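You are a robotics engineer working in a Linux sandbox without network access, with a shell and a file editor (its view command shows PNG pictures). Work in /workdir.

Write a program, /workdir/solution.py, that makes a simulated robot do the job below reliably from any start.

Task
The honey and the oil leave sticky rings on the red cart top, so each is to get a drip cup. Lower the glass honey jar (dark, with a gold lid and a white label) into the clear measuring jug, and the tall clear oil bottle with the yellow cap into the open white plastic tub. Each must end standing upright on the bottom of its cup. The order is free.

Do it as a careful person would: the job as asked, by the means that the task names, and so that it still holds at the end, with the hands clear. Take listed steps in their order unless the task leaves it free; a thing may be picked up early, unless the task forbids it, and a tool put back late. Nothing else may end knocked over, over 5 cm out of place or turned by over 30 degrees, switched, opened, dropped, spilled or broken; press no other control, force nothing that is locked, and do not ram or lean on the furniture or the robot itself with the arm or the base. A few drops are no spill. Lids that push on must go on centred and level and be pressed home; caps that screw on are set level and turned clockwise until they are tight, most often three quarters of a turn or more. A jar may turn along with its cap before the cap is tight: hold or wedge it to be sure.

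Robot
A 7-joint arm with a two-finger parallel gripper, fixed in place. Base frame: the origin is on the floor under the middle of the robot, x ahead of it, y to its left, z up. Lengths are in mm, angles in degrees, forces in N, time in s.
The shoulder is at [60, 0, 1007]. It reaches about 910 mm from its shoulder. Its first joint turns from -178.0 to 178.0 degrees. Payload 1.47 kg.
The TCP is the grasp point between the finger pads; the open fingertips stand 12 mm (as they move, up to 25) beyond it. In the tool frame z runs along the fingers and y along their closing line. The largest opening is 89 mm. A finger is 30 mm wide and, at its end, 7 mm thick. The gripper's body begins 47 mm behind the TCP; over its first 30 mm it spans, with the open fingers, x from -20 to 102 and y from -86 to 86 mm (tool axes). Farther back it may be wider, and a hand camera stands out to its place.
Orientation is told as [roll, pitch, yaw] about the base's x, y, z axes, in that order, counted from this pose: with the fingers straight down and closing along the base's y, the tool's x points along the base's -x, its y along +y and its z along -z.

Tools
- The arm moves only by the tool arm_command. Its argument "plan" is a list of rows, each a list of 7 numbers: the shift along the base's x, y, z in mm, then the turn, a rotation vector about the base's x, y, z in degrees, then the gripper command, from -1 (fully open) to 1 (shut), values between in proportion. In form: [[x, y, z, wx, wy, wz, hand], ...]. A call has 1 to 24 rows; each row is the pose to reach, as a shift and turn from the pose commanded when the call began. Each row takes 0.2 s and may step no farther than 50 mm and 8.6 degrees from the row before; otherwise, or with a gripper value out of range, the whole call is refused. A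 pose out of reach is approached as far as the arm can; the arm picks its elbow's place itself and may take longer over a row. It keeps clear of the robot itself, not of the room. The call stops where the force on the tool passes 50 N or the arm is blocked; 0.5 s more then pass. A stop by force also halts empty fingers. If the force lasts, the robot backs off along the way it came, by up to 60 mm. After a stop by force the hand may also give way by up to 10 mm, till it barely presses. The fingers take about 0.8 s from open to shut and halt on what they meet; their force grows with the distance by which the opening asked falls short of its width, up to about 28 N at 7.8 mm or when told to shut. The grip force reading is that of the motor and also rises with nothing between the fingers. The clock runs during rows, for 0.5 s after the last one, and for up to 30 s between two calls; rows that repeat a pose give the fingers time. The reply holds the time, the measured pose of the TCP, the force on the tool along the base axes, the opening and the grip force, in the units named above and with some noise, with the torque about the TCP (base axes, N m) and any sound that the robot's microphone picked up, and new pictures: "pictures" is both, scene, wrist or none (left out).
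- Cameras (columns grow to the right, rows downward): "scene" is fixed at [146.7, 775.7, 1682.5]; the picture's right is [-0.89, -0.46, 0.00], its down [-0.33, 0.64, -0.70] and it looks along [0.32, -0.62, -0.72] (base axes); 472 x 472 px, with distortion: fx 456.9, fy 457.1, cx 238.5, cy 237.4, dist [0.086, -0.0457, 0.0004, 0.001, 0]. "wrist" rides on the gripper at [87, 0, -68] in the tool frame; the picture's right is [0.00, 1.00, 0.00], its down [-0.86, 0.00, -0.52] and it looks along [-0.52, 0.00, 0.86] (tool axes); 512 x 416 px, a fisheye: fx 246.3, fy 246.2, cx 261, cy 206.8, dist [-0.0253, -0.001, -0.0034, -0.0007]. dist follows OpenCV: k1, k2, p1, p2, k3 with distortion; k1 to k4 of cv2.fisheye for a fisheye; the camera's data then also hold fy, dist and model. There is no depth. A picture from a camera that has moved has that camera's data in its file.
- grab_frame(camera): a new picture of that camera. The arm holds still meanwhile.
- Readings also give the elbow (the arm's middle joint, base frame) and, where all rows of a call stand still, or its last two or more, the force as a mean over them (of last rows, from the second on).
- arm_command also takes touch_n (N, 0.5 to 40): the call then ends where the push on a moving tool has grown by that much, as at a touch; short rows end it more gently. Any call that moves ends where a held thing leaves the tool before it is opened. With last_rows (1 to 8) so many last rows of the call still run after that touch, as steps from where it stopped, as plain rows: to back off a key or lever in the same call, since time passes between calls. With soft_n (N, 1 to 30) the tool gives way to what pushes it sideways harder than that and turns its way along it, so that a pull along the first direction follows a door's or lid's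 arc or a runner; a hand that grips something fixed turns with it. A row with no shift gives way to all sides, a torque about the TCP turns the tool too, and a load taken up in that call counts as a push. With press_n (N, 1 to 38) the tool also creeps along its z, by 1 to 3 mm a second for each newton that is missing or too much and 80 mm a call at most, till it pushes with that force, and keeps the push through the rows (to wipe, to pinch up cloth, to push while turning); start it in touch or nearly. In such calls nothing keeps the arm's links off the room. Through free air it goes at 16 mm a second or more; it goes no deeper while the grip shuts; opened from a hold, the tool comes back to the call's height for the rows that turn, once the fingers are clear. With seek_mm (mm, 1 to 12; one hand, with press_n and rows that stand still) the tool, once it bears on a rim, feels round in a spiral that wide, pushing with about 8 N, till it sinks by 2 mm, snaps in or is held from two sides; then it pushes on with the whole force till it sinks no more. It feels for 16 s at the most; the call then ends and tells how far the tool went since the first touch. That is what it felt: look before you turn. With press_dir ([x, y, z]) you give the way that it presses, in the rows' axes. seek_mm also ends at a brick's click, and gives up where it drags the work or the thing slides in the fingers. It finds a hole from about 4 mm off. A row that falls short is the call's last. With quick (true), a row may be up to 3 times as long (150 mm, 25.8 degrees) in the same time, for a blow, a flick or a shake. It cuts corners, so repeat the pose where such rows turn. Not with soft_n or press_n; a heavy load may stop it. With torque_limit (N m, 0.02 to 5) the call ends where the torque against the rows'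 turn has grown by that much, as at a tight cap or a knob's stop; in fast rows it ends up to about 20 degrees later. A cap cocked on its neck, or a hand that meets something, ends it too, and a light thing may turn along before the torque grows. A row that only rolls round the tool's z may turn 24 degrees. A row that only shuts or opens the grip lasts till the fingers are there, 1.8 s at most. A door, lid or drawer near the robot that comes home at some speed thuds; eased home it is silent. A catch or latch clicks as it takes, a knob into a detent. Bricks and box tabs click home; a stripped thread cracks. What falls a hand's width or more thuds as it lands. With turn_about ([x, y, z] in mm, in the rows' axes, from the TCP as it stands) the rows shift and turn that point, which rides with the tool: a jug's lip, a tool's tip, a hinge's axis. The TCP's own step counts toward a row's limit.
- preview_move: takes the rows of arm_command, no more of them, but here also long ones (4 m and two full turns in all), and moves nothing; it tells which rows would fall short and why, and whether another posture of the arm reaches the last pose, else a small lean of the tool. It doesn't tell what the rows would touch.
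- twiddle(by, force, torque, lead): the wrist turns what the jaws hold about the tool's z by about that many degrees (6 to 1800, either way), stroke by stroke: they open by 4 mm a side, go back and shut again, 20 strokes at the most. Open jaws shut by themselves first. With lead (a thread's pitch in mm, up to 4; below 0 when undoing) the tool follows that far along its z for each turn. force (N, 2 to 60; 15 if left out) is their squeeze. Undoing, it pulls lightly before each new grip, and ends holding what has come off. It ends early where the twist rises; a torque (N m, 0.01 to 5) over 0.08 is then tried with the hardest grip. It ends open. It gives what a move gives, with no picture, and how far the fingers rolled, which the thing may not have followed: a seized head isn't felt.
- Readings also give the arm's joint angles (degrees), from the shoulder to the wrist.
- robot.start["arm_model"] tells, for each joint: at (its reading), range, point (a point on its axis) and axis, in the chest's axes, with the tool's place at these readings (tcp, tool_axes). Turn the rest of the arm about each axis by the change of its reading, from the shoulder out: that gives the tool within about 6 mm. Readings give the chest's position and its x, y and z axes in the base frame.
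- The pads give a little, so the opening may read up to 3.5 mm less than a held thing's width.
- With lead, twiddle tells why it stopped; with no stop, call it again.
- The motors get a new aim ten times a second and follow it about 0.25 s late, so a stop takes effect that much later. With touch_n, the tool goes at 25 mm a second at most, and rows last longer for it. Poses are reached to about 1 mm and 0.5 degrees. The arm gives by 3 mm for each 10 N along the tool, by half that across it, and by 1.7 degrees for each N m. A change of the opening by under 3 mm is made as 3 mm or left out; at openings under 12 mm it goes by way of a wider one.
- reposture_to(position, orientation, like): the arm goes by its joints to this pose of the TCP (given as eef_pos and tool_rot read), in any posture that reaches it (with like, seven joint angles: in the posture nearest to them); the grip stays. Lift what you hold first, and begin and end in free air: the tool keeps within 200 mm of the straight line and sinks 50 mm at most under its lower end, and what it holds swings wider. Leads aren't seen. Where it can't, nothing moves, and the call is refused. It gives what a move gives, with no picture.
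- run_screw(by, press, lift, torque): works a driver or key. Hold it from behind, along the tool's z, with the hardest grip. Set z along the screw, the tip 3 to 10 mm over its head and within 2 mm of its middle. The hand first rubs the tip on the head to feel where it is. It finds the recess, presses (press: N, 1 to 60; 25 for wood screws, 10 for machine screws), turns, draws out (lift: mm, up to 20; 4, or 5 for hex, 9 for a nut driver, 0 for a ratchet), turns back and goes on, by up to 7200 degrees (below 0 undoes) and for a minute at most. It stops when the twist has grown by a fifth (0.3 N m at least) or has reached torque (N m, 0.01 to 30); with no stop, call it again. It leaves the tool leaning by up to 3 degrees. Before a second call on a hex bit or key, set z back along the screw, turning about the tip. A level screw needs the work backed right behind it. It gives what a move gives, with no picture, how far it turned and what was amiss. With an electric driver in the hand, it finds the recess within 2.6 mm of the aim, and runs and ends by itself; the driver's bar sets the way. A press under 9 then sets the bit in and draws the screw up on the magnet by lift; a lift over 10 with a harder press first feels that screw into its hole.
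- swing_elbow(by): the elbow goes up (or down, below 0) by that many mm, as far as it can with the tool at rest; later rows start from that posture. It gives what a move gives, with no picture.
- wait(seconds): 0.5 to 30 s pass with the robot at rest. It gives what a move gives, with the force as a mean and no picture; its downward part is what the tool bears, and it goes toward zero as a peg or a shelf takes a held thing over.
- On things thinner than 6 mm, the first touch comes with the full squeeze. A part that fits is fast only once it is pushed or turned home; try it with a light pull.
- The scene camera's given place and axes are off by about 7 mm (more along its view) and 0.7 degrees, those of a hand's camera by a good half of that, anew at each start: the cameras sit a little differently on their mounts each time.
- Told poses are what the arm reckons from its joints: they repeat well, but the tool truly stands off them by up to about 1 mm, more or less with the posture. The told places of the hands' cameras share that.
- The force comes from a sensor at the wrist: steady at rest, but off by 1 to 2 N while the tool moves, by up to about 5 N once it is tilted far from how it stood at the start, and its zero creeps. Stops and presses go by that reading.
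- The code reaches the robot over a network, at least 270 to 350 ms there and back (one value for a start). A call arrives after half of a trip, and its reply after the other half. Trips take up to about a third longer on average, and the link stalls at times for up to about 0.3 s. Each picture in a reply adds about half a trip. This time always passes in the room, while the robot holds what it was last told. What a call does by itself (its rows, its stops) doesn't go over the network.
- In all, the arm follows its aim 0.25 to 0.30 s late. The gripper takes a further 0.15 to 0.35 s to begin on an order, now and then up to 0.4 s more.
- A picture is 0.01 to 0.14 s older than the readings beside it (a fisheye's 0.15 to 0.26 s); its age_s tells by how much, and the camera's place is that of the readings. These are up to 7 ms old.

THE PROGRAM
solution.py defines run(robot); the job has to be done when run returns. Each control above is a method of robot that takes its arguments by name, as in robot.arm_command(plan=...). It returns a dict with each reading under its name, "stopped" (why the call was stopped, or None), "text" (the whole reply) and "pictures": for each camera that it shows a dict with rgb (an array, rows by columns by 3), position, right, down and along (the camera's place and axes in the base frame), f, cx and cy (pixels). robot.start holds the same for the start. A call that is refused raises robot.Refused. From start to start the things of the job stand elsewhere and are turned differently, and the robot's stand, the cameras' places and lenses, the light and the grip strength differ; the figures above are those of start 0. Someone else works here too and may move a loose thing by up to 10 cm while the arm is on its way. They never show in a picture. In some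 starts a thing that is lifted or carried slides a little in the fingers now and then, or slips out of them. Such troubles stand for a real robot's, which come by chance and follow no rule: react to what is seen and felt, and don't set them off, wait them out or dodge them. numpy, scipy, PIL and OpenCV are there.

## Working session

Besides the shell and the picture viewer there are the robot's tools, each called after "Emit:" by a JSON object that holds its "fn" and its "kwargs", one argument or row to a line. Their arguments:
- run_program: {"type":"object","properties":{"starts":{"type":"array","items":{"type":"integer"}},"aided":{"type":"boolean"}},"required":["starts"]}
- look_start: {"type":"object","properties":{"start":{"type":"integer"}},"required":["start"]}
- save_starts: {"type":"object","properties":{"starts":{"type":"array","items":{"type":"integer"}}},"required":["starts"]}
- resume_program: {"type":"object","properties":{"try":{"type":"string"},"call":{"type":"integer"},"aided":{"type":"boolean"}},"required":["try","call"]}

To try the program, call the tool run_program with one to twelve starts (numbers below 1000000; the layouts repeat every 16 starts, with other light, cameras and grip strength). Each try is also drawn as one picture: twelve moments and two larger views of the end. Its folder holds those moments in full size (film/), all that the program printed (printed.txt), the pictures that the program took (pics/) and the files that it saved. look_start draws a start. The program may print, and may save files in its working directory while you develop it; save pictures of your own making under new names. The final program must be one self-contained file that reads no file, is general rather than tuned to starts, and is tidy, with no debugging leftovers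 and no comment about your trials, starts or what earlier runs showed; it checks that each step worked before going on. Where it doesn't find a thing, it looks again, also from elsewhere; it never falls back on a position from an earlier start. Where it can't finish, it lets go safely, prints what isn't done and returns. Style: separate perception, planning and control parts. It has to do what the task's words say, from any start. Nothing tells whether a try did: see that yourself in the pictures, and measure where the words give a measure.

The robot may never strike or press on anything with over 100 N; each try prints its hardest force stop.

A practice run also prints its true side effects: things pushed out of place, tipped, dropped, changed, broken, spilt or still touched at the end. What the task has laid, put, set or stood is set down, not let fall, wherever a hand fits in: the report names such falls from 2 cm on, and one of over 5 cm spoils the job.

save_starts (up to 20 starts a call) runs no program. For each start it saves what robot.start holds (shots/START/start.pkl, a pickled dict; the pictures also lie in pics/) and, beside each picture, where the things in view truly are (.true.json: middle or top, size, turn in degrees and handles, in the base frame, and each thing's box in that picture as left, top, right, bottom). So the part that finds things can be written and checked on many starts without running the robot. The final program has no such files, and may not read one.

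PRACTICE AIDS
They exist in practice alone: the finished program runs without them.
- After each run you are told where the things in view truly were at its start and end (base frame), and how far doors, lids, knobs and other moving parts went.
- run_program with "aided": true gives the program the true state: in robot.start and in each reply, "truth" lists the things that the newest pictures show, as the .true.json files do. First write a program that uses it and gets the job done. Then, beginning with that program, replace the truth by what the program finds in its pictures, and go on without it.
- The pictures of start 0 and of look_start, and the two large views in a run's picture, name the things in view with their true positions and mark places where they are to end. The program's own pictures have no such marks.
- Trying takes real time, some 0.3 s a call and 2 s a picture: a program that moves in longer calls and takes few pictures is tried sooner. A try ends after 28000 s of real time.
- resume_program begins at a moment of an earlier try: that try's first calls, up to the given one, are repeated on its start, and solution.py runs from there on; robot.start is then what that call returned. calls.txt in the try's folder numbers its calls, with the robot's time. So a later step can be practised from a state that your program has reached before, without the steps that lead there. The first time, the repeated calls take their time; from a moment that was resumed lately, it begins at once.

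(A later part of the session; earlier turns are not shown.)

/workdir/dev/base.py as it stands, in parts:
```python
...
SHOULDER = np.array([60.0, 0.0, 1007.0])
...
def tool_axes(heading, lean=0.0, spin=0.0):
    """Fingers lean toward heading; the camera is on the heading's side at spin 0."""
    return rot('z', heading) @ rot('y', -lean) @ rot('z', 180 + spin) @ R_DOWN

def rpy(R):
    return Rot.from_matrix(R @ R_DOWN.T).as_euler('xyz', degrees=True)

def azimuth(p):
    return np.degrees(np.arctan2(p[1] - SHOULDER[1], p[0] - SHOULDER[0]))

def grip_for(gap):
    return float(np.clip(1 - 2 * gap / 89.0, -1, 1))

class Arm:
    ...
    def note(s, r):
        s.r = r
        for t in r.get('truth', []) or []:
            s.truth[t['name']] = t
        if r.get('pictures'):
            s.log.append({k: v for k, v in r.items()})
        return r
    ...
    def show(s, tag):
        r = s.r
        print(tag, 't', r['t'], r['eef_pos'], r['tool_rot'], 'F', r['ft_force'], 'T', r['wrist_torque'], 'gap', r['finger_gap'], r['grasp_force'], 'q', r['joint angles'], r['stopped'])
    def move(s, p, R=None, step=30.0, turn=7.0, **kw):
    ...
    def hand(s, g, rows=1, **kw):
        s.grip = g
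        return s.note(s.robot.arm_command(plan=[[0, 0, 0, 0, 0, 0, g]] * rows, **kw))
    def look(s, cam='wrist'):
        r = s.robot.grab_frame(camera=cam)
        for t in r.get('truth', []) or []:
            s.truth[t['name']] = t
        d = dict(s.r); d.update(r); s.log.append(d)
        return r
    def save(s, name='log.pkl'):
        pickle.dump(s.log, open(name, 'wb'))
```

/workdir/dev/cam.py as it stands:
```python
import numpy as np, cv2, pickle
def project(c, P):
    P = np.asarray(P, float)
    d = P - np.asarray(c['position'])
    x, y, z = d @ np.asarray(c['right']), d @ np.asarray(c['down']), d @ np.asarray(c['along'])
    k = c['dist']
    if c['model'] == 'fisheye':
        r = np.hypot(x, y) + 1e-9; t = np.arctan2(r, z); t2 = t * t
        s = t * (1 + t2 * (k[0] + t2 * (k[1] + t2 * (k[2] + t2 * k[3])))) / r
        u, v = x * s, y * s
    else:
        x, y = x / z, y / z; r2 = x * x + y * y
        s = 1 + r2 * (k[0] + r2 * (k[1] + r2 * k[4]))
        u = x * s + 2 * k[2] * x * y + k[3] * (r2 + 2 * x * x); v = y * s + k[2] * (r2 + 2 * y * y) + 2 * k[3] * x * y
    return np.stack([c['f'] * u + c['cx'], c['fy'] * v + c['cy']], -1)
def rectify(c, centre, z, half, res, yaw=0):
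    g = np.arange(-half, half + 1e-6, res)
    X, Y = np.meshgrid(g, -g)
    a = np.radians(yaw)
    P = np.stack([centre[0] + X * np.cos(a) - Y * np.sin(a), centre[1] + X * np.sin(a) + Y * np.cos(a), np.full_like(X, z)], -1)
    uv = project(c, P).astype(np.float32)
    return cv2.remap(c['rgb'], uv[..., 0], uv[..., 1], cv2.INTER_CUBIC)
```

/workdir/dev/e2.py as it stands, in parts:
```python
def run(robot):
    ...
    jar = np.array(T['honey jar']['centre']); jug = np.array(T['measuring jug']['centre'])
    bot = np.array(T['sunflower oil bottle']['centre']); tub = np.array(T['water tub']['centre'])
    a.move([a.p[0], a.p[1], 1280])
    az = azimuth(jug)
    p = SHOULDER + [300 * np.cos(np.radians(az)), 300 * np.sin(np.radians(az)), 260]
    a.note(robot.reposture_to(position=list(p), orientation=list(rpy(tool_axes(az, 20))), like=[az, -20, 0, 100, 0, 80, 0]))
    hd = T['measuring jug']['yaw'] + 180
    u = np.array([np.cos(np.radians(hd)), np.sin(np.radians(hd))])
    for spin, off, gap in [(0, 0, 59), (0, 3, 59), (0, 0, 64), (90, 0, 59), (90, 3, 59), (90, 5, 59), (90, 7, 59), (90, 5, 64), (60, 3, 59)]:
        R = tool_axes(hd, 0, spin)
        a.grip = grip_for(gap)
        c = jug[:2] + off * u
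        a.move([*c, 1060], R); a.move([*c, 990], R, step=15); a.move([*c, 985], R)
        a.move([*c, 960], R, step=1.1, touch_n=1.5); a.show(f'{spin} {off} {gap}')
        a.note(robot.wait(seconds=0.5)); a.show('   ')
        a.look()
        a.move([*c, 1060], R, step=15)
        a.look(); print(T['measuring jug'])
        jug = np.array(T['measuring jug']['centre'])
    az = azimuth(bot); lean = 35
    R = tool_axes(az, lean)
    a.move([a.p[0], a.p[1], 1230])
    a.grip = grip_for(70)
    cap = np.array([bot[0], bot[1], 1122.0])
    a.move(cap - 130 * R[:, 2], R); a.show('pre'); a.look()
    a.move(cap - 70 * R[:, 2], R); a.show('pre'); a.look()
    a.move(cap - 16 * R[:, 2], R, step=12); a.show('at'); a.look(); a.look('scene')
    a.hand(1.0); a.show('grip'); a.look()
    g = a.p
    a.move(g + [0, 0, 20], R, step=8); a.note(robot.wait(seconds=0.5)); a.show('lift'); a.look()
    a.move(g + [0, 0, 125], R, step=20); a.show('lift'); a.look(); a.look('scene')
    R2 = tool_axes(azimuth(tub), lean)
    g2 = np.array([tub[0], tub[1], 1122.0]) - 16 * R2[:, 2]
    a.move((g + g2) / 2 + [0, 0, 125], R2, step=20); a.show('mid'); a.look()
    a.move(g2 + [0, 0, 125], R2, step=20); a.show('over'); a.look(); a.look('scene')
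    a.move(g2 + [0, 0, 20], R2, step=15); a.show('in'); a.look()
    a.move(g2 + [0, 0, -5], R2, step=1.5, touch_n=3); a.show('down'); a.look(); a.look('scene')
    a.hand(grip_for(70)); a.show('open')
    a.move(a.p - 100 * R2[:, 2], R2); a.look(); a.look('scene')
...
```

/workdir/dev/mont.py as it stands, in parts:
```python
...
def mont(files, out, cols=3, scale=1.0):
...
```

View /workdir/w/a.png

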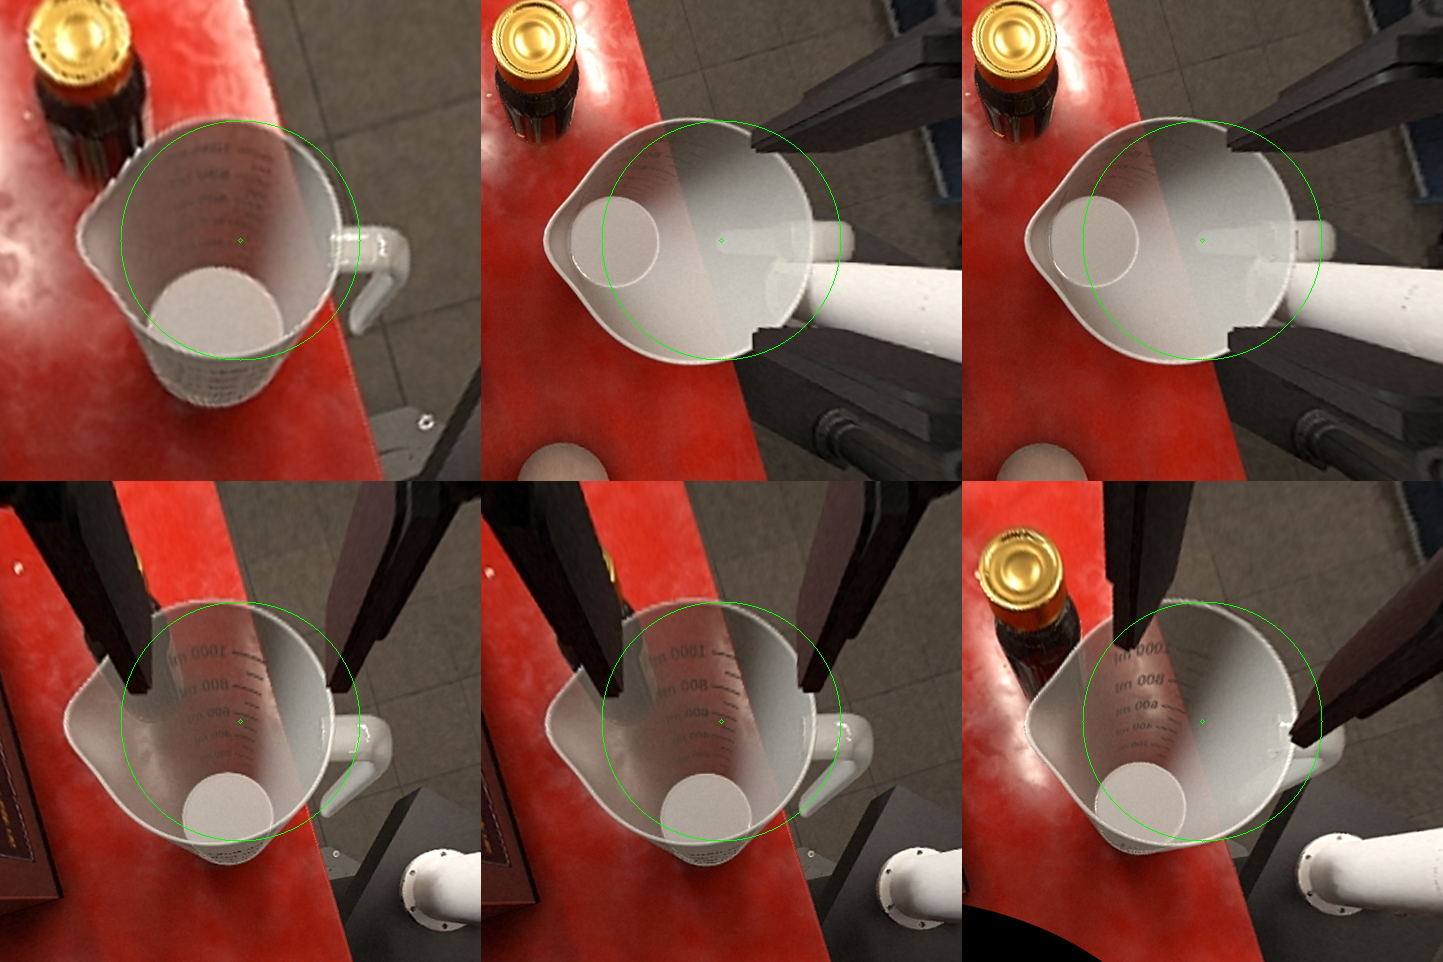

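```bash
cd /workdir/dev; python3 - <<'EOF'
s=open('e2.py').read()
s=s.replace("[(0, 0, 59), (0, 3, 59), (0, 0, 64), (90, 0, 59), (90, 3, 59), (90, 5, 59), (90, 7, 59), (90, 5, 64), (60, 3, 59)]","[(0, 0, 59), (0, 0, 64), (90, 0, 59), (90, 3, 59), (90, 6, 59), (90, 6, 64), (90, 9, 64), (70, 4, 59), (45, 2, 59)]")
s=s.replace("c = jug[:2] + off * u","c = jug[:2] + (off + 12.5) * u")
s=s.replace("a.move([*c, 960], R, step=1.1, touch_n=1.5)","a.move([*c, 980], R); a.move([*c, 957], R, step=1.0, touch_n=1.5)")
s=s.replace("        a.look()\n        a.move([*c, 1060]","        a.move([*c, 1060]")
s=s.replace("a.move(g + [0, 0, 125], R, step=20); a.show('lift')","[(a.move(g + [0, 0, h], R, step=4), a.show('lift'), a.look()) for h in (35, 50, 70, 95, 125)]")
open('e3.py','w').write(s)
EOF
cat base.py e3.py > ../solution.py
```

```text
(no output)
```

Emit:
{"fn": "run_program", "kwargs": {
  "starts": [1],
  "aided": true
}}

```text
start 1: the program ran to its end; ended at 170 s after 113 calls; force stops 0; side effects: none; picture: runs/005_start1/film.png
truly, at the start (base frame, mm): honey jar middle [517.0, 11.0, 908.0], turned 7.0 degrees; measuring jug middle [369.0, 85.0, 932.0], turned -151.0 degrees; sunflower oil bottle middle [355.0, 545.0, 993.0], turned 10.0 degrees; water tub middle [300.0, 352.0, 910.0], turned -41.0 degrees; yellow oil cap middle [355.0, 545.0, 1122.0], turned 10.0 degrees; ladle middle [659.0, 137.0, 1046.0], turned -95.0 degrees; paper tray middle [531.0, 465.0, 981.0], turned -41.0 degrees; paper tray middle [531.0, 465.0, 979.0], turned -41.0 degrees; paper tray middle [531.0, 465.0, 977.0], turned -41.0 degrees; paper tray middle [531.0, 465.0, 975.0], turned -41.0 degrees; paper tray middle [531.0, 465.0, 973.0], turned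 -41.0 degrees; paper tray middle [531.0, 465.0, 971.0], turned -41.0 degrees; lid middle [517.0, 11.0, 952.0], turned 7.0 degrees; paper tray pack middle [531.0, 465.0, 940.0], turned -41.0 degrees; thermostat dial middle [631.0, 87.0, 933.0], turned to 0.0 degrees (shut 0.0, open 240.0)
truly, at the end (base frame, mm): honey jar middle [517.0, 11.0, 908.0], turned 7.0 degrees; measuring jug middle [370.0, 85.0, 932.0], turned -151.0 degrees; sunflower oil bottle middle [355.0, 550.0, 993.0], turned 12.0 degrees; water tub middle [300.0, 352.0, 910.0], turned -41.0 degrees; yellow oil cap middle [355.0, 550.0, 1122.0], turned 12.0 degrees; paper tray middle [531.0, 465.0, 981.0], turned -41.0 degrees; paper tray middle [531.0, 465.0, 979.0], turned -41.0 degrees; paper tray middle [531.0, 465.0, 977.0], turned -41.0 degrees; paper tray middle [531.0, 465.0, 975.0], turned -41.0 degrees; paper tray middle [531.0, 465.0, 973.0], turned -41.0 degrees; paper tray middle [531.0, 465.0, 971.0], turned -41.0 degrees; paper tray pack middle [531.0, 465.0, 940.0], turned -41.0 degrees
truly, parts that move: thermostat dial turns from 0 (shut) to 240 (open) degrees: 0 at the start, 0 to 0 on the way, 0 at the end; griddle power switch turns from -14 (shut) to 14 (open) degrees: -14 at the start, -14 to -14 on the way, -14 at the end
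 123.5 [319.1, 479.8, 1228.9] [-0.3, 35.0, -118.8] F [0.5, 0.2, 0.2] T [-0.01, 0.04, 0.02] gap 70.0 0.1 q [30.8, -11.5, 26.7, 99.1, 8.3, 56.4, -5.0] None
pre t 125.6 [335.3, 509.3, 1179.6] [0.2, 35.3, -118.2] F [-0.3, 0.1, 0.1] T [-0.02, -0.04, -0.02] gap 70.0 0.0 q [30.8, -6.2, 28.9, 102.7, 4.8, 47.5, -3.3] None
at t 128.0 [351.1, 537.0, 1135.0] [0.1, 35.1, -118.3] F [-0.5, 0.0, 0.5] T [-0.04, -0.05, -0.03] gap 70.0 0.0 q [31.3, 0.7, 30.4, 103.2, -0.7, 41.1, 0.3] None
grip t 131.0 [350.9, 537.1, 1135.2] [-0.1, 34.9, -118.4] F [-1.0, 0.0, 0.3] T [-0.02, -0.04, -0.02] gap 32.0 21.3 q [31.3, 0.8, 30.4, 102.9, -0.4, 41.5, 0.2] None
lift t 135.2 [351.5, 536.6, 1154.9] [-0.2, 34.6, -118.4] F [-0.1, 0.0, -9.1] T [-0.09, 0.04, 0.0] gap 32.0 20.6 q [31.3, 1.0, 30.4, 99.4, -0.5, 45.1, 0.2] None
lift t 137.4 [350.7, 537.7, 1169.8] [0.4, 35.1, -118.6] F [-0.3, -0.3, -9.2] T [-0.07, 0.01, -0.02] gap 32.0 21.0 q [31.5, 1.0, 30.6, 97.1, -1.7, 47.0, 1.5] None
lift t 139.7 [350.8, 537.4, 1186.4] [-0.1, 35.5, -118.4] F [-0.4, -0.1, 0.2] T [0.0, -0.05, -0.03] gap 0.0 16.8 q [31.4, 1.1, 30.5, 94.5, -0.7, 49.0, 0.4] stopped in row 4: the held thing left the tool; the commanded pose is now the measured one
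lift t 142.8 [351.5, 537.0, 1204.1] [0.3, 35.0, -118.2] F [-0.3, 0.0, 0.2] T [-0.01, -0.04, -0.02] gap 0.0 17.4 q [31.6, 2.2, 30.7, 90.3, -1.9, 52.9, 0.9] None
lift t 145.6 [350.6, 537.2, 1230.4] [-0.2, 34.8, -118.4] F [-0.2, 0.0, 0.2] T [-0.01, -0.03, -0.02] gap 0.0 16.8 q [32.1, 3.7, 31.0, 84.1, -2.6, 57.9, 1.4] None
lift t 148.6 [350.4, 536.9, 1260.0] [-0.1, 34.8, -118.4] F [-0.2, -0.2, 0.1] T [0.02, -0.03, -0.01] gap 0.0 17.2 q [33.0, 6.1, 31.3, 76.5, -4.4, 63.5, 2.3] None
mid t 152.6 [323.1, 440.4, 1260.2] [0.1, 35.6, -124.6] F [-0.1, -0.3, 0.3] T [0.01, 0.0, 0.0] gap 0.0 17.2 q [29.1, -16.8, 24.7, 98.8, 8.0, 60.9, -2.0] None
over t 155.2 [294.8, 344.4, 1260.4] [-0.3, 35.0, -124.4] F [-0.3, 0.2, 0.1] T [-0.03, -0.03, -0.03] gap 0.0 17.3 q [31.6, -33.6, 14.5, 111.6, 14.8, 66.7, -11.1] None
in t 158.8 [294.7, 344.5, 1154.6] [0.2, 34.6, -124.1] F [-0.2, -0.1, 0.0] T [0.0, -0.03, 0.0] gap 0.0 16.8 q [33.4, -38.8, 16.0, 132.3, 17.5, 51.6, -13.6] None
down t 163.6 [294.9, 344.5, 1130.5] [0.1, 34.9, -124.1] F [0.0, 0.2, 0.1] T [-0.04, -0.01, -0.02] gap 0.0 17.1 q [34.0, -39.5, 16.4, 136.8, 18.5, 47.4, -14.2] None
open t 166.8 [294.8, 344.7, 1130.7] [-0.2, 35.2, -124.3] F [-0.5, 0.2, 0.1] T [-0.03, -0.06, -0.04] gap 69.5 0.1 q [34.2, -39.6, 16.2, 137.0, 18.8, 47.1, -14.4] None
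```

```bash
cd /workdir; sed -e 's/q \[[^]]*\]//' runs/005_start1/printed.txt | cut -c1-170
```

```text
0 0 59 t 13.8 [380.1, 91.1, 973.9] [0.1, 0.1, -150.7] F [0.0, -0.4, 0.7] T [0.04, 0.01, 0.01] gap 58.8 0.0  stopped in row 9: the force on the tool changed by as much as 
    t 15.2 [380.1, 91.2, 974.0] [0.2, 0.2, -150.7] F [0.2, -0.4, 0.4] T [0.04, 0.03, 0.0] gap 58.8 0.1  None
{'name': 'measuring jug', 'centre': [369.0, 85.0, 932.0], 'size': [173.0, 120.0, 145.0], 'yaw': -151.0, 'tilt': 0, 'foot_top_z': [860.0, 1005.0], 'handles': [[298.0, 47.0
0 0 64 t 25.6 [379.8, 90.9, 976.0] [-0.3, 0.1, -150.7] F [-0.1, 0.0, 0.5] T [0.02, -0.01, 0.0] gap 63.9 0.1  stopped in row 6: the force on the tool changed by as much as
    t 27.0 [379.9, 90.9, 976.1] [-0.3, 0.2, -150.8] F [-0.1, -0.1, 0.4] T [0.01, -0.01, 0.0] gap 63.9 0.1  None
{'name': 'measuring jug', 'centre': [369.0, 85.0, 932.0], 'size': [173.0, 120.0, 145.0], 'yaw': -152.0, 'tilt': 0, 'foot_top_z': [860.0, 1005.0], 'handles': [[298.0, 47.0
90 0 59 t 39.6 [380.4, 91.3, 974.7] [-0.2, 0.1, -61.1] F [0.7, 0.1, 0.3] T [0.0, 0.06, 0.0] gap 58.8 0.0  stopped in row 8: the force on the tool changed by as much as wa
    t 41.0 [380.4, 91.3, 974.7] [-0.2, 0.1, -61.1] F [0.6, 0.2, 0.3] T [-0.02, 0.05, 0.0] gap 58.8 0.1  None
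{'name': 'measuring jug', 'centre': [369.0, 85.0, 932.0], 'size': [173.0, 120.0, 145.0], 'yaw': -152.0, 'tilt': 0, 'foot_top_z': [860.0, 1005.0], 'handles': [[298.0, 47.0
90 3 59 t 51.6 [382.8, 93.1, 972.0] [-0.3, 0.1, -61.0] F [0.2, 0.1, 0.3] T [0.0, -0.01, -0.01] gap 58.8 0.0  stopped in row 10: the force on the tool changed by as much a
    t 53.0 [382.7, 93.1, 972.0] [-0.3, 0.1, -61.0] F [0.4, 0.1, 0.3] T [0.0, 0.01, 0.0] gap 58.8 0.0  None
{'name': 'measuring jug', 'centre': [369.0, 85.0, 932.0], 'size': [173.0, 120.0, 145.0], 'yaw': -152.0, 'tilt': 0, 'foot_top_z': [860.0, 1005.0], 'handles': [[298.0, 47.0
90 6 59 t 64.2 [385.6, 94.7, 970.0] [0.3, 0.0, -61.0] F [-0.2, -0.3, 0.5] T [0.03, 0.0, 0.0] gap 58.8 0.0  stopped in row 13: the force on the tool changed by as much as 
    t 65.5 [385.7, 94.7, 970.1] [0.2, 0.0, -61.0] F [-0.3, -0.2, 0.2] T [0.0, -0.02, 0.0] gap 58.8 0.1  None
{'name': 'measuring jug', 'centre': [369.0, 85.0, 932.0], 'size': [173.0, 120.0, 145.0], 'yaw': -152.0, 'tilt': 0, 'foot_top_z': [860.0, 1005.0], 'handles': [[299.0, 47.0
90 6 64 t 77.1 [385.5, 94.0, 971.3] [0.0, 0.0, -61.0] F [0.0, 0.0, 0.5] T [0.0, 0.0, 0.0] gap 63.9 0.1  stopped in row 12: the force on the tool changed by as much as was
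    t 78.4 [384.7, 93.8, 971.5] [0.0, 0.0, -61.0] F [0.5, 0.6, 0.7] T [-0.07, 0.04, 0.0] gap 63.9 0.1  None
{'name': 'measuring jug', 'centre': [369.0, 85.0, 932.0], 'size': [173.0, 120.0, 145.0], 'yaw': -151.0, 'tilt': 0, 'foot_top_z': [860.0, 1005.0], 'handles': [[298.0, 47.0
90 9 64 t 88.9 [388.4, 95.7, 973.5] [0.1, -0.1, -60.9] F [-0.1, 0.2, 0.0] T [-0.02, -0.02, 0.0] gap 63.9 0.1  stopped in row 9: the force on the tool changed by as much a
    t 90.3 [388.6, 95.7, 973.7] [0.1, -0.1, -60.9] F [0.0, 0.2, 0.2] T [-0.02, 0.0, 0.0] gap 63.9 0.0  None
{'name': 'measuring jug', 'centre': [370.0, 85.0, 932.0], 'size': [173.0, 120.0, 145.0], 'yaw': -151.0, 'tilt': 0, 'foot_top_z': [860.0, 1005.0], 'handles': [[300.0, 46.0
70 4 59 t 101.2 [384.4, 93.4, 973.0] [-0.1, -0.1, -81.3] F [0.2, -0.1, 0.1] T [0.01, 0.03, 0.0] gap 58.8 0.1  stopped in row 9: the force on the tool changed by as much a
    t 102.6 [384.5, 93.5, 973.1] [-0.1, -0.1, -81.3] F [0.1, 0.1, 0.1] T [-0.01, 0.01, 0.0] gap 58.8 0.0  None
{'name': 'measuring jug', 'centre': [370.0, 85.0, 932.0], 'size': [173.0, 120.0, 145.0], 'yaw': -151.0, 'tilt': 0, 'foot_top_z': [860.0, 1005.0], 'handles': [[300.0, 47.0
45 2 59 t 113.7 [382.9, 91.2, 974.0] [0.2, 0.4, -106.4] F [0.3, -0.4, 0.4] T [0.05, 0.03, 0.01] gap 58.8 0.1  stopped in row 9: the force on the tool changed by as much a
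    t 115.1 [382.9, 91.3, 974.0] [0.2, 0.4, -106.4] F [0.4, -0.3, 0.2] T [0.04, 0.04, 0.01] gap 58.8 0.1  None
{'name': 'measuring jug', 'centre': [370.0, 85.0, 932.0], 'size': [173.0, 120.0, 145.0], 'yaw': -151.0, 'tilt': 0, 'foot_top_z': [860.0, 1005.0], 'handles': [[300.0, 47.0
pre t 123.5 [319.1, 479.8, 1228.9] [-0.3, 35.0, -118.8] F [0.5, 0.2, 0.2] T [-0.01, 0.04, 0.02] gap 70.0 0.1  None
pre t 125.6 [335.3, 509.3, 1179.6] [0.2, 35.3, -118.2] F [-0.3, 0.1, 0.1] T [-0.02, -0.04, -0.02] gap 70.0 0.0  None
at t 128.0 [351.1, 537.0, 1135.0] [0.1, 35.1, -118.3] F [-0.5, 0.0, 0.5] T [-0.04, -0.05, -0.03] gap 70.0 0.0  None
grip t 131.0 [350.9, 537.1, 1135.2] [-0.1, 34.9, -118.4] F [-1.0, 0.0, 0.3] T [-0.02, -0.04, -0.02] gap 32.0 21.3  None
lift t 135.2 [351.5, 536.6, 1154.9] [-0.2, 34.6, -118.4] F [-0.1, 0.0, -9.1] T [-0.09, 0.04, 0.0] gap 32.0 20.6  None
lift t 137.4 [350.7, 537.7, 1169.8] [0.4, 35.1, -118.6] F [-0.3, -0.3, -9.2] T [-0.07, 0.01, -0.02] gap 32.0 21.0  None
lift t 139.7 [350.8, 537.4, 1186.4] [-0.1, 35.5, -118.4] F [-0.4, -0.1, 0.2] T [0.0, -0.05, -0.03] gap 0.0 16.8  stopped in row 4: the held thing left the tool; the comma
lift t 142.8 [351.5, 537.0, 1204.1] [0.3, 35.0, -118.2] F [-0.3, 0.0, 0.2] T [-0.01, -0.04, -0.02] gap 0.0 17.4  None
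lift t 145.6 [350.6, 537.2, 1230.4] [-0.2, 34.8, -118.4] F [-0.2, 0.0, 0.2] T [-0.01, -0.03, -0.02] gap 0.0 16.8  None
lift t 148.6 [350.4, 536.9, 1260.0] [-0.1, 34.8, -118.4] F [-0.2, -0.2, 0.1] T [0.02, -0.03, -0.01] gap 0.0 17.2  None
mid t 152.6 [323.1, 440.4, 1260.2] [0.1, 35.6, -124.6] F [-0.1, -0.3, 0.3] T [0.01, 0.0, 0.0] gap 0.0 17.2  None
over t 155.2 [294.8, 344.4, 1260.4] [-0.3, 35.0, -124.4] F [-0.3, 0.2, 0.1] T [-0.03, -0.03, -0.03] gap 0.0 17.3  None
in t 158.8 [294.7, 344.5, 1154.6] [0.2, 34.6, -124.1] F [-0.2, -0.1, 0.0] T [0.0, -0.03, 0.0] gap 0.0 16.8  None
down t 163.6 [294.9, 344.5, 1130.5] [0.1, 34.9, -124.1] F [0.0, 0.2, 0.1] T [-0.04, -0.01, -0.02] gap 0.0 17.1  None
open t 166.8 [294.8, 344.7, 1130.7] [-0.2, 35.2, -124.3] F [-0.5, 0.2, 0.1] T [-0.03, -0.06, -0.04] gap 69.5 0.1  None
```

```bash
cd /workdir; python3 - <<'EOF'
import sys; sys.path.insert(0,'/workdir/dev')
from cam import *; from mont import mont
L=pickle.load(open('/workdir/runs/005_start1/log.pkl','rb'))
ims=[]
for i,r in enumerate(L):
    if 'wrist' in r['pictures'] and 127<r['t']<143:
        print(i,r['t'],r['eef_pos'],[(t['name'],t['centre'],t['tilt']) for t in r['truth'] if 'oil' in t['name']])
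        ims.append(r['pictures']['wrist']['rgb'][170:350,170:350,::-1])
mont(ims,'/workdir/w/a.png',3,2.5)
EOF
sed -n '84,100p' runs/005_start1/calls.txt
```

```text
12 128.0 [351.1, 537.0, 1135.0] [('sunflower oil bottle', [355.0, 545.0, 993.0], 0), ('yellow oil cap', [355.0, 545.0, 1122.0], 0)]
14 131.0 [350.9, 537.1, 1135.2] [('sunflower oil bottle', [356.0, 545.0, 993.0], 0), ('yellow oil cap', [356.0, 545.0, 1122.0], 0)]
15 135.2 [351.5, 536.6, 1154.9] [('sunflower oil bottle', [356.0, 545.0, 1012.0], 0), ('yellow oil cap', [356.0, 545.0, 1141.0], 0)]
16 137.4 [350.7, 537.7, 1169.8] [('sunflower oil bottle', [357.0, 548.0, 1027.0], 1), ('yellow oil cap', [355.0, 546.0, 1156.0], 1)]
17 139.7 [350.8, 537.4, 1186.4] [('sunflower oil bottle', [355.0, 550.0, 993.0], 0), ('yellow oil cap', [355.0, 550.0, 1122.0], 0)]
18 142.8 [351.5, 537.0, 1204.1] [('sunflower oil bottle', [355.0, 550.0, 993.0], 0), ('yellow oil cap', [355.0, 550.0, 1122.0], 0)]
84 131.3 s grab_frame
85 133.8 s arm_command
86 135.2 s wait
87 135.5 s grab_frame
88 137.4 s arm_command
89 137.8 s grab_frame
90 139.7 s arm_command
91 140.0 s grab_frame
92 142.8 s arm_command
93 143.2 s grab_frame
94 145.6 s arm_command
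95 146.0 s grab_frame
96 148.6 s arm_command
97 149.0 s grab_frame
98 149.6 s grab_frame
99 150.2 s grab_frame
100 152.6 s arm_command
```

View /workdir/w/a.png

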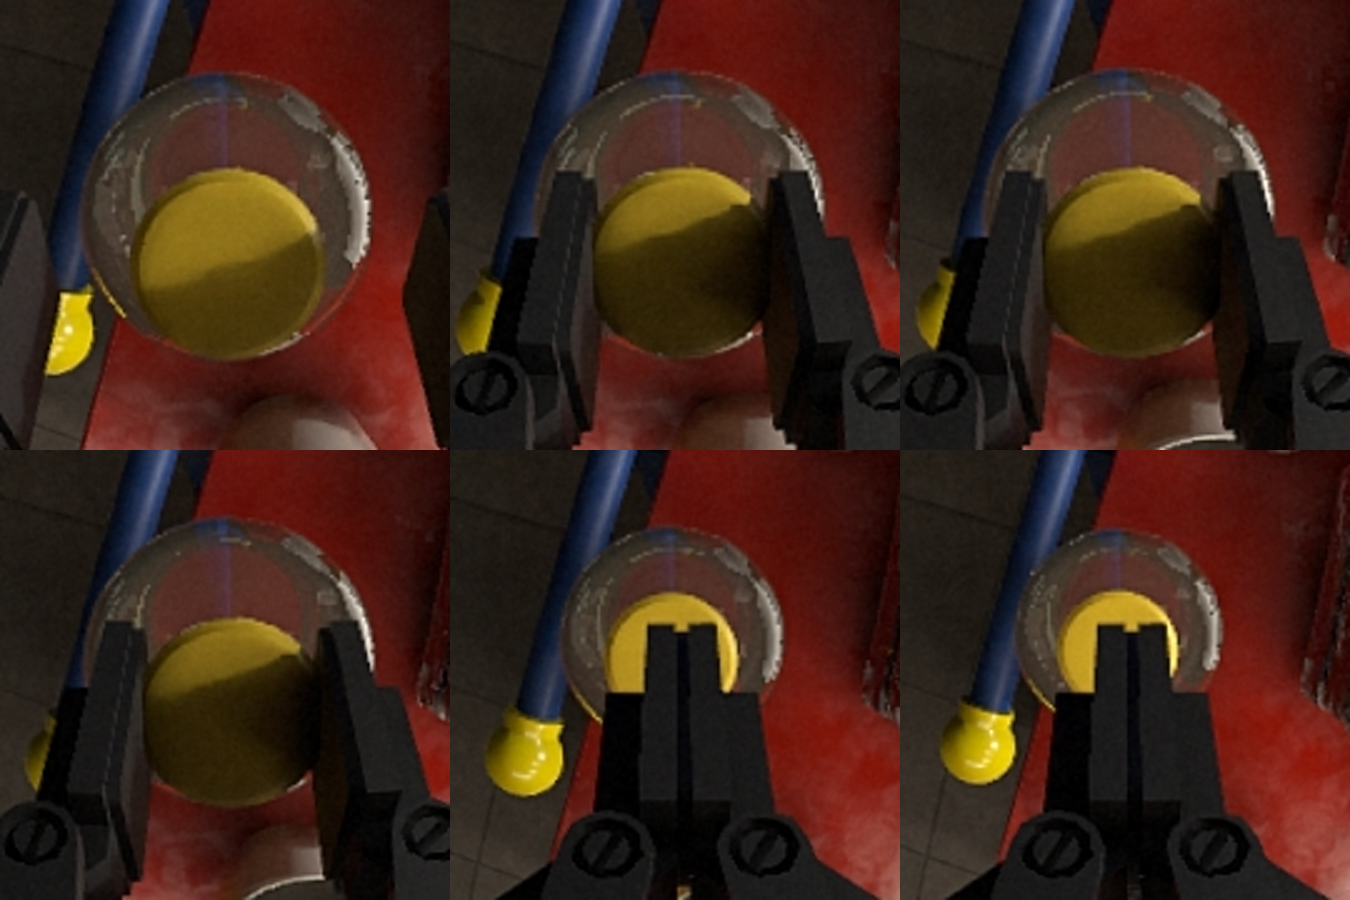

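```bash
cd /workdir/dev; cat > e4.py <<'EOF'
def run(robot):
    a = Arm(robot)
    T = a.truth
    a.hand(grip_for(70)); a.look(); a.look('scene')
    bot = np.array(T['sunflower oil bottle']['centre']); tub = np.array(T['water tub']['centre'])
    az = azimuth(bot); lean = 35
    R = tool_axes(az, lean)
    cap = np.array([bot[0], bot[1], 1122.0])
    a.move(cap - 70 * R[:, 2], R); a.show('pre'); a.look()
    a.move(cap - 13 * R[:, 2], R, step=12); a.show('at'); a.look()
    a.hand(1.0); a.show('grip'); a.look()
    g = a.p
    a.move(g + [0, 0, 20], R, step=8); a.note(robot.wait(seconds=0.5)); a.show('lift'); a.look()
    a.move(g + [0, 0, 125], R, step=20); a.show('lift'); a.look(); a.look('scene')
    R2 = tool_axes(azimuth(tub), lean)
    g2 = np.array([tub[0], tub[1], 1122.0]) - 13 * R2[:, 2]
    a.move((g + g2) / 2 + [0, 0, 125], R2, step=20); a.show('mid'); a.look()
    a.move(g2 + [0, 0, 125], R2, step=20); a.show('over'); a.look(); a.look('scene')
    a.move(g2 + [0, 0, 20], R2, step=15); a.show('in'); a.look()
    a.move(g2 + [0, 0, -5], R2, step=1.5, touch_n=3); a.show('down'); a.look(); a.look('scene')
    a.hand(grip_for(70)); a.show('open')
    a.move(a.p - 100 * R2[:, 2], R2); a.look(); a.look('scene')
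    for r in a.log: print(r['t'],r['eef_pos'],[(t['name'],t['centre'],t['tilt']) for t in r['truth'] if 'oil' in t['name']])
    a.save()
EOF
cat base.py e4.py > ../solution.py
```

```text
(no output)
```

Emit:
{"fn": "resume_program", "kwargs": {
  "try": "005_start1",
  "call": 92,
  "aided": true
}}

```text
start 1: the program ran to its end; ended at 180 s after 29 calls; force stops 0; side effects: none; picture: runs/006_start1/film.png
truly, at the start (base frame, mm): honey jar middle [517.0, 11.0, 908.0], turned 7.0 degrees; measuring jug middle [369.0, 85.0, 932.0], turned -151.0 degrees; sunflower oil bottle middle [355.0, 545.0, 993.0], turned 10.0 degrees; water tub middle [300.0, 352.0, 910.0], turned -41.0 degrees; yellow oil cap middle [355.0, 545.0, 1122.0], turned 10.0 degrees; ladle middle [659.0, 137.0, 1046.0], turned -95.0 degrees; paper tray middle [531.0, 465.0, 981.0], turned -41.0 degrees; paper tray middle [531.0, 465.0, 979.0], turned -41.0 degrees; paper tray middle [531.0, 465.0, 977.0], turned -41.0 degrees; paper tray middle [531.0, 465.0, 975.0], turned -41.0 degrees; paper tray middle [531.0, 465.0, 973.0], turned -41.0 degrees; paper tray middle [531.0, 465.0, 971.0], turned -41.0 degrees; lid middle [517.0, 11.0, 952.0], turned 7.0 degrees; paper tray pack middle [531.0, 465.0, 940.0], turned -41.0 degrees; thermostat dial middle [631.0, 87.0, 933.0], turned to 0.0 degrees (shut 0.0, open 240.0)
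truly, at the end (base frame, mm): honey jar middle [517.0, 11.0, 908.0], turned 7.0 degrees; measuring jug middle [370.0, 85.0, 932.0], turned -151.0 degrees; sunflower oil bottle middle [304.0, 354.0, 997.0], turned 6.0 degrees; water tub middle [300.0, 352.0, 910.0], turned -41.0 degrees; yellow oil cap middle [304.0, 354.0, 1125.0], turned 6.0 degrees; paper tray middle [531.0, 465.0, 981.0], turned -41.0 degrees; paper tray middle [531.0, 465.0, 979.0], turned -41.0 degrees; paper tray middle [531.0, 465.0, 977.0], turned -41.0 degrees; paper tray middle [531.0, 465.0, 975.0], turned -41.0 degrees; paper tray middle [531.0, 465.0, 973.0], turned -41.0 degrees; paper tray middle [531.0, 465.0, 971.0], turned -41.0 degrees; paper tray pack middle [531.0, 465.0, 940.0], turned -41.0 degrees
truly, parts that move: thermostat dial turns from 0 (shut) to 240 (open) degrees: 0 at the start, 0 to 0 on the way, 0 at the end; griddle power switch turns from -14 (shut) to 14 (open) degrees: -14 at the start, -14 to -14 on the way, -14 at the end
5.3, -124.3] F [0.1, 0.1, -6.5] T [-0.08, 0.0, -0.01] gap 31.6 21.3 q [34.1, -39.3, 16.2, 135.8, 18.4, 48.0, -14.0] stopped in row 13: the force on the tool changed by as much as was asked; the commanded pose now lies on the row's line, as far along as the tool got
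open t 176.7 [295.6, 345.8, 1137.9] [-0.1, 35.2, -124.3] F [0.0, 0.1, 0.3] T [-0.03, 0.0, -0.01] gap 70.0 0.0 q [34.0, -39.2, 16.2, 135.7, 18.4, 48.0, -14.0] None
144.9 [351.3, 537.1, 1204.2] [('sunflower oil bottle', [355.0, 550.0, 993.0], 0), ('yellow oil cap', [355.0, 550.0, 1122.0], 0)]
144.9 [351.3, 537.1, 1204.2] [('sunflower oil bottle', [355.0, 550.0, 993.0], 0), ('yellow oil cap', [355.0, 550.0, 1122.0], 0)]
147.4 [336.3, 513.6, 1179.7] [('sunflower oil bottle', [355.0, 550.0, 993.0], 0), ('yellow oil cap', [355.0, 550.0, 1122.0], 0)]
149.9 [350.9, 544.3, 1132.3] [('sunflower oil bottle', [355.0, 550.0, 993.0], 0), ('yellow oil cap', [355.0, 550.0, 1122.0], 0)]
152.7 [350.8, 543.7, 1132.5] [('sunflower oil bottle', [355.0, 550.0, 993.0], 0), ('yellow oil cap', [354.0, 550.0, 1122.0], 0)]
156.8 [351.2, 544.4, 1152.5] [('sunflower oil bottle', [354.0, 551.0, 1013.0], 0), ('yellow oil cap', [355.0, 551.0, 1142.0], 0)]
159.5 [350.4, 544.1, 1257.1] [('sunflower oil bottle', [354.0, 551.0, 1118.0], 0), ('yellow oil cap', [354.0, 550.0, 1247.0], 0)]
159.5 [350.4, 544.1, 1257.1] [('sunflower oil bottle', [354.0, 550.0, 1118.0], 0), ('yellow oil cap', [355.0, 550.0, 1247.0], 0)]
162.7 [323.3, 444.1, 1258.5] [('sunflower oil bottle', [328.0, 451.0, 1119.0], 0), ('yellow oil cap', [327.0, 450.0, 1248.0], 0)]
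166.1 [296.2, 346.2, 1257.2] [('sunflower oil bottle', [301.0, 352.0, 1117.0], 0), ('yellow oil cap', [300.0, 352.0, 1245.0], 0)]
166.1 [296.2, 346.2, 1257.2] [('sunflower oil bottle', [301.0, 352.0, 1117.0], 0), ('yellow oil cap', [300.0, 352.0, 1246.0], 0)]
169.7 [295.9, 345.4, 1152.0] [('sunflower oil bottle', [301.0, 353.0, 1012.0], 1), ('yellow oil cap', [300.0, 351.0, 1140.0], 1)]
173.8 [295.6, 345.7, 1137.8] [('sunflower oil bottle', [302.0, 353.0, 997.0], 1), ('yellow oil cap', [300.0, 352.0, 1126.0], 1)]
173.8 [295.6, 345.7, 1137.8] [('sunflower oil bottle', [302.0, 353.0, 997.0], 1), ('yellow oil cap', [300.0, 352.0, 1126.0], 1)]
178.3 [263.1, 298.1, 1218.9] [('sunflower oil bottle', [304.0, 354.0, 997.0], 0), ('yellow oil cap', [304.0, 354.0, 1125.0], 0)]
178.3 [263.1, 298.1, 1218.9] [('sunflower oil bottle', [304.0, 354.0, 997.0], 0), ('yellow oil cap', [304.0, 354.0, 1125.0], 0)]
```

```bash
cd /workdir/dev; cat > e5.py <<'EOF'
def polar(az, r, z):
    return np.array([SHOULDER[0] + r * np.cos(np.radians(az)), r * np.sin(np.radians(az)), z])
def run(robot):
    a = Arm(robot)
    T = a.truth
    def pos(n): return np.array(T[n]['centre'])
    def tag(t): a.log[-1]['tag'] = t
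    jar, jug, bot, tub = [pos(n) for n in ('honey jar', 'measuring jug', 'sunflower oil bottle', 'water tub')]
    a.move(polar(azimuth(a.p), 290, 1290)); a.show('in')
    azs = np.linspace(azimuth(bot) + 3, azimuth(jar) - 3, 4)
    a.note(robot.reposture_to(position=list(polar(azs[0], 290, 1270)), orientation=list(rpy(tool_axes(azs[0], 35))), like=[azs[0], -40, 0, 105, 0, 80, 0])); a.show('rep')
    for k, az in enumerate(azs):
        a.move(polar(az, 290, 1270), tool_axes(az, 35), step=40); a.show('survey'); a.look(); tag('survey')
        if k in (0, 3): a.look('scene'); tag('scene')
    jar = pos('honey jar'); az = azimuth(jar); r = np.hypot(*(jar - SHOULDER)[:2])
    for daz, dr in ((-13, -60), (0, -20), (13, -60)):
        a.move(polar(az + daz, r + dr, 1210), tool_axes(az + daz, 35), step=40); a.show('jar'); a.look(); tag('jar')
    jar = pos('honey jar')
    a.move([*polar(az, r - 60, 1140)], tool_axes(az, 35), step=40); a.look(); tag('jarnear')
    jug = pos('measuring jug'); hd = T['measuring jug']['yaw'] + 180
    c = jug[:2] + 12.5 * np.array([np.cos(np.radians(hd)), np.sin(np.radians(hd))])
    az = azimuth(jug); spin = (hd + 90 - az + 90) % 180 - 90
    a.move([*c, 1200], tool_axes(az, 0, 0), step=40)
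    for s in (-70, 70):
        a.move([*c, 1130], tool_axes(az, 0, s), step=40, turn=8.4); a.show('jug'); a.look(); tag('jug')
    a.move([*c, 1230], tool_axes(az, 20, 0), step=40, turn=8.4)
    tub = pos('water tub'); az = azimuth(tub); r = np.hypot(*(tub - SHOULDER)[:2])
    a.move(polar(az, r - 20, 1200), tool_axes(az, 10), step=40); a.show('tub'); a.look(); tag('tub')
    bot = pos('sunflower oil bottle'); R = tool_axes(azimuth(bot), 42); cap = np.array([*bot[:2], 1122])
    a.move(a.p + [0, 0, 40])
    a.move(cap - 160 * R[:, 2], R, step=40); a.show('bot'); a.look(); tag('bot')
    bot = pos('sunflower oil bottle'); cap = np.array([*bot[:2], 1122])
    a.move(cap - 80 * R[:, 2], R, step=40); a.show('bot'); a.look(); tag('bot'); a.look('scene'); tag('scene')
    a.save()
EOF
cat base.py e5.py > ../solution.py
```

```text
(no output)
```

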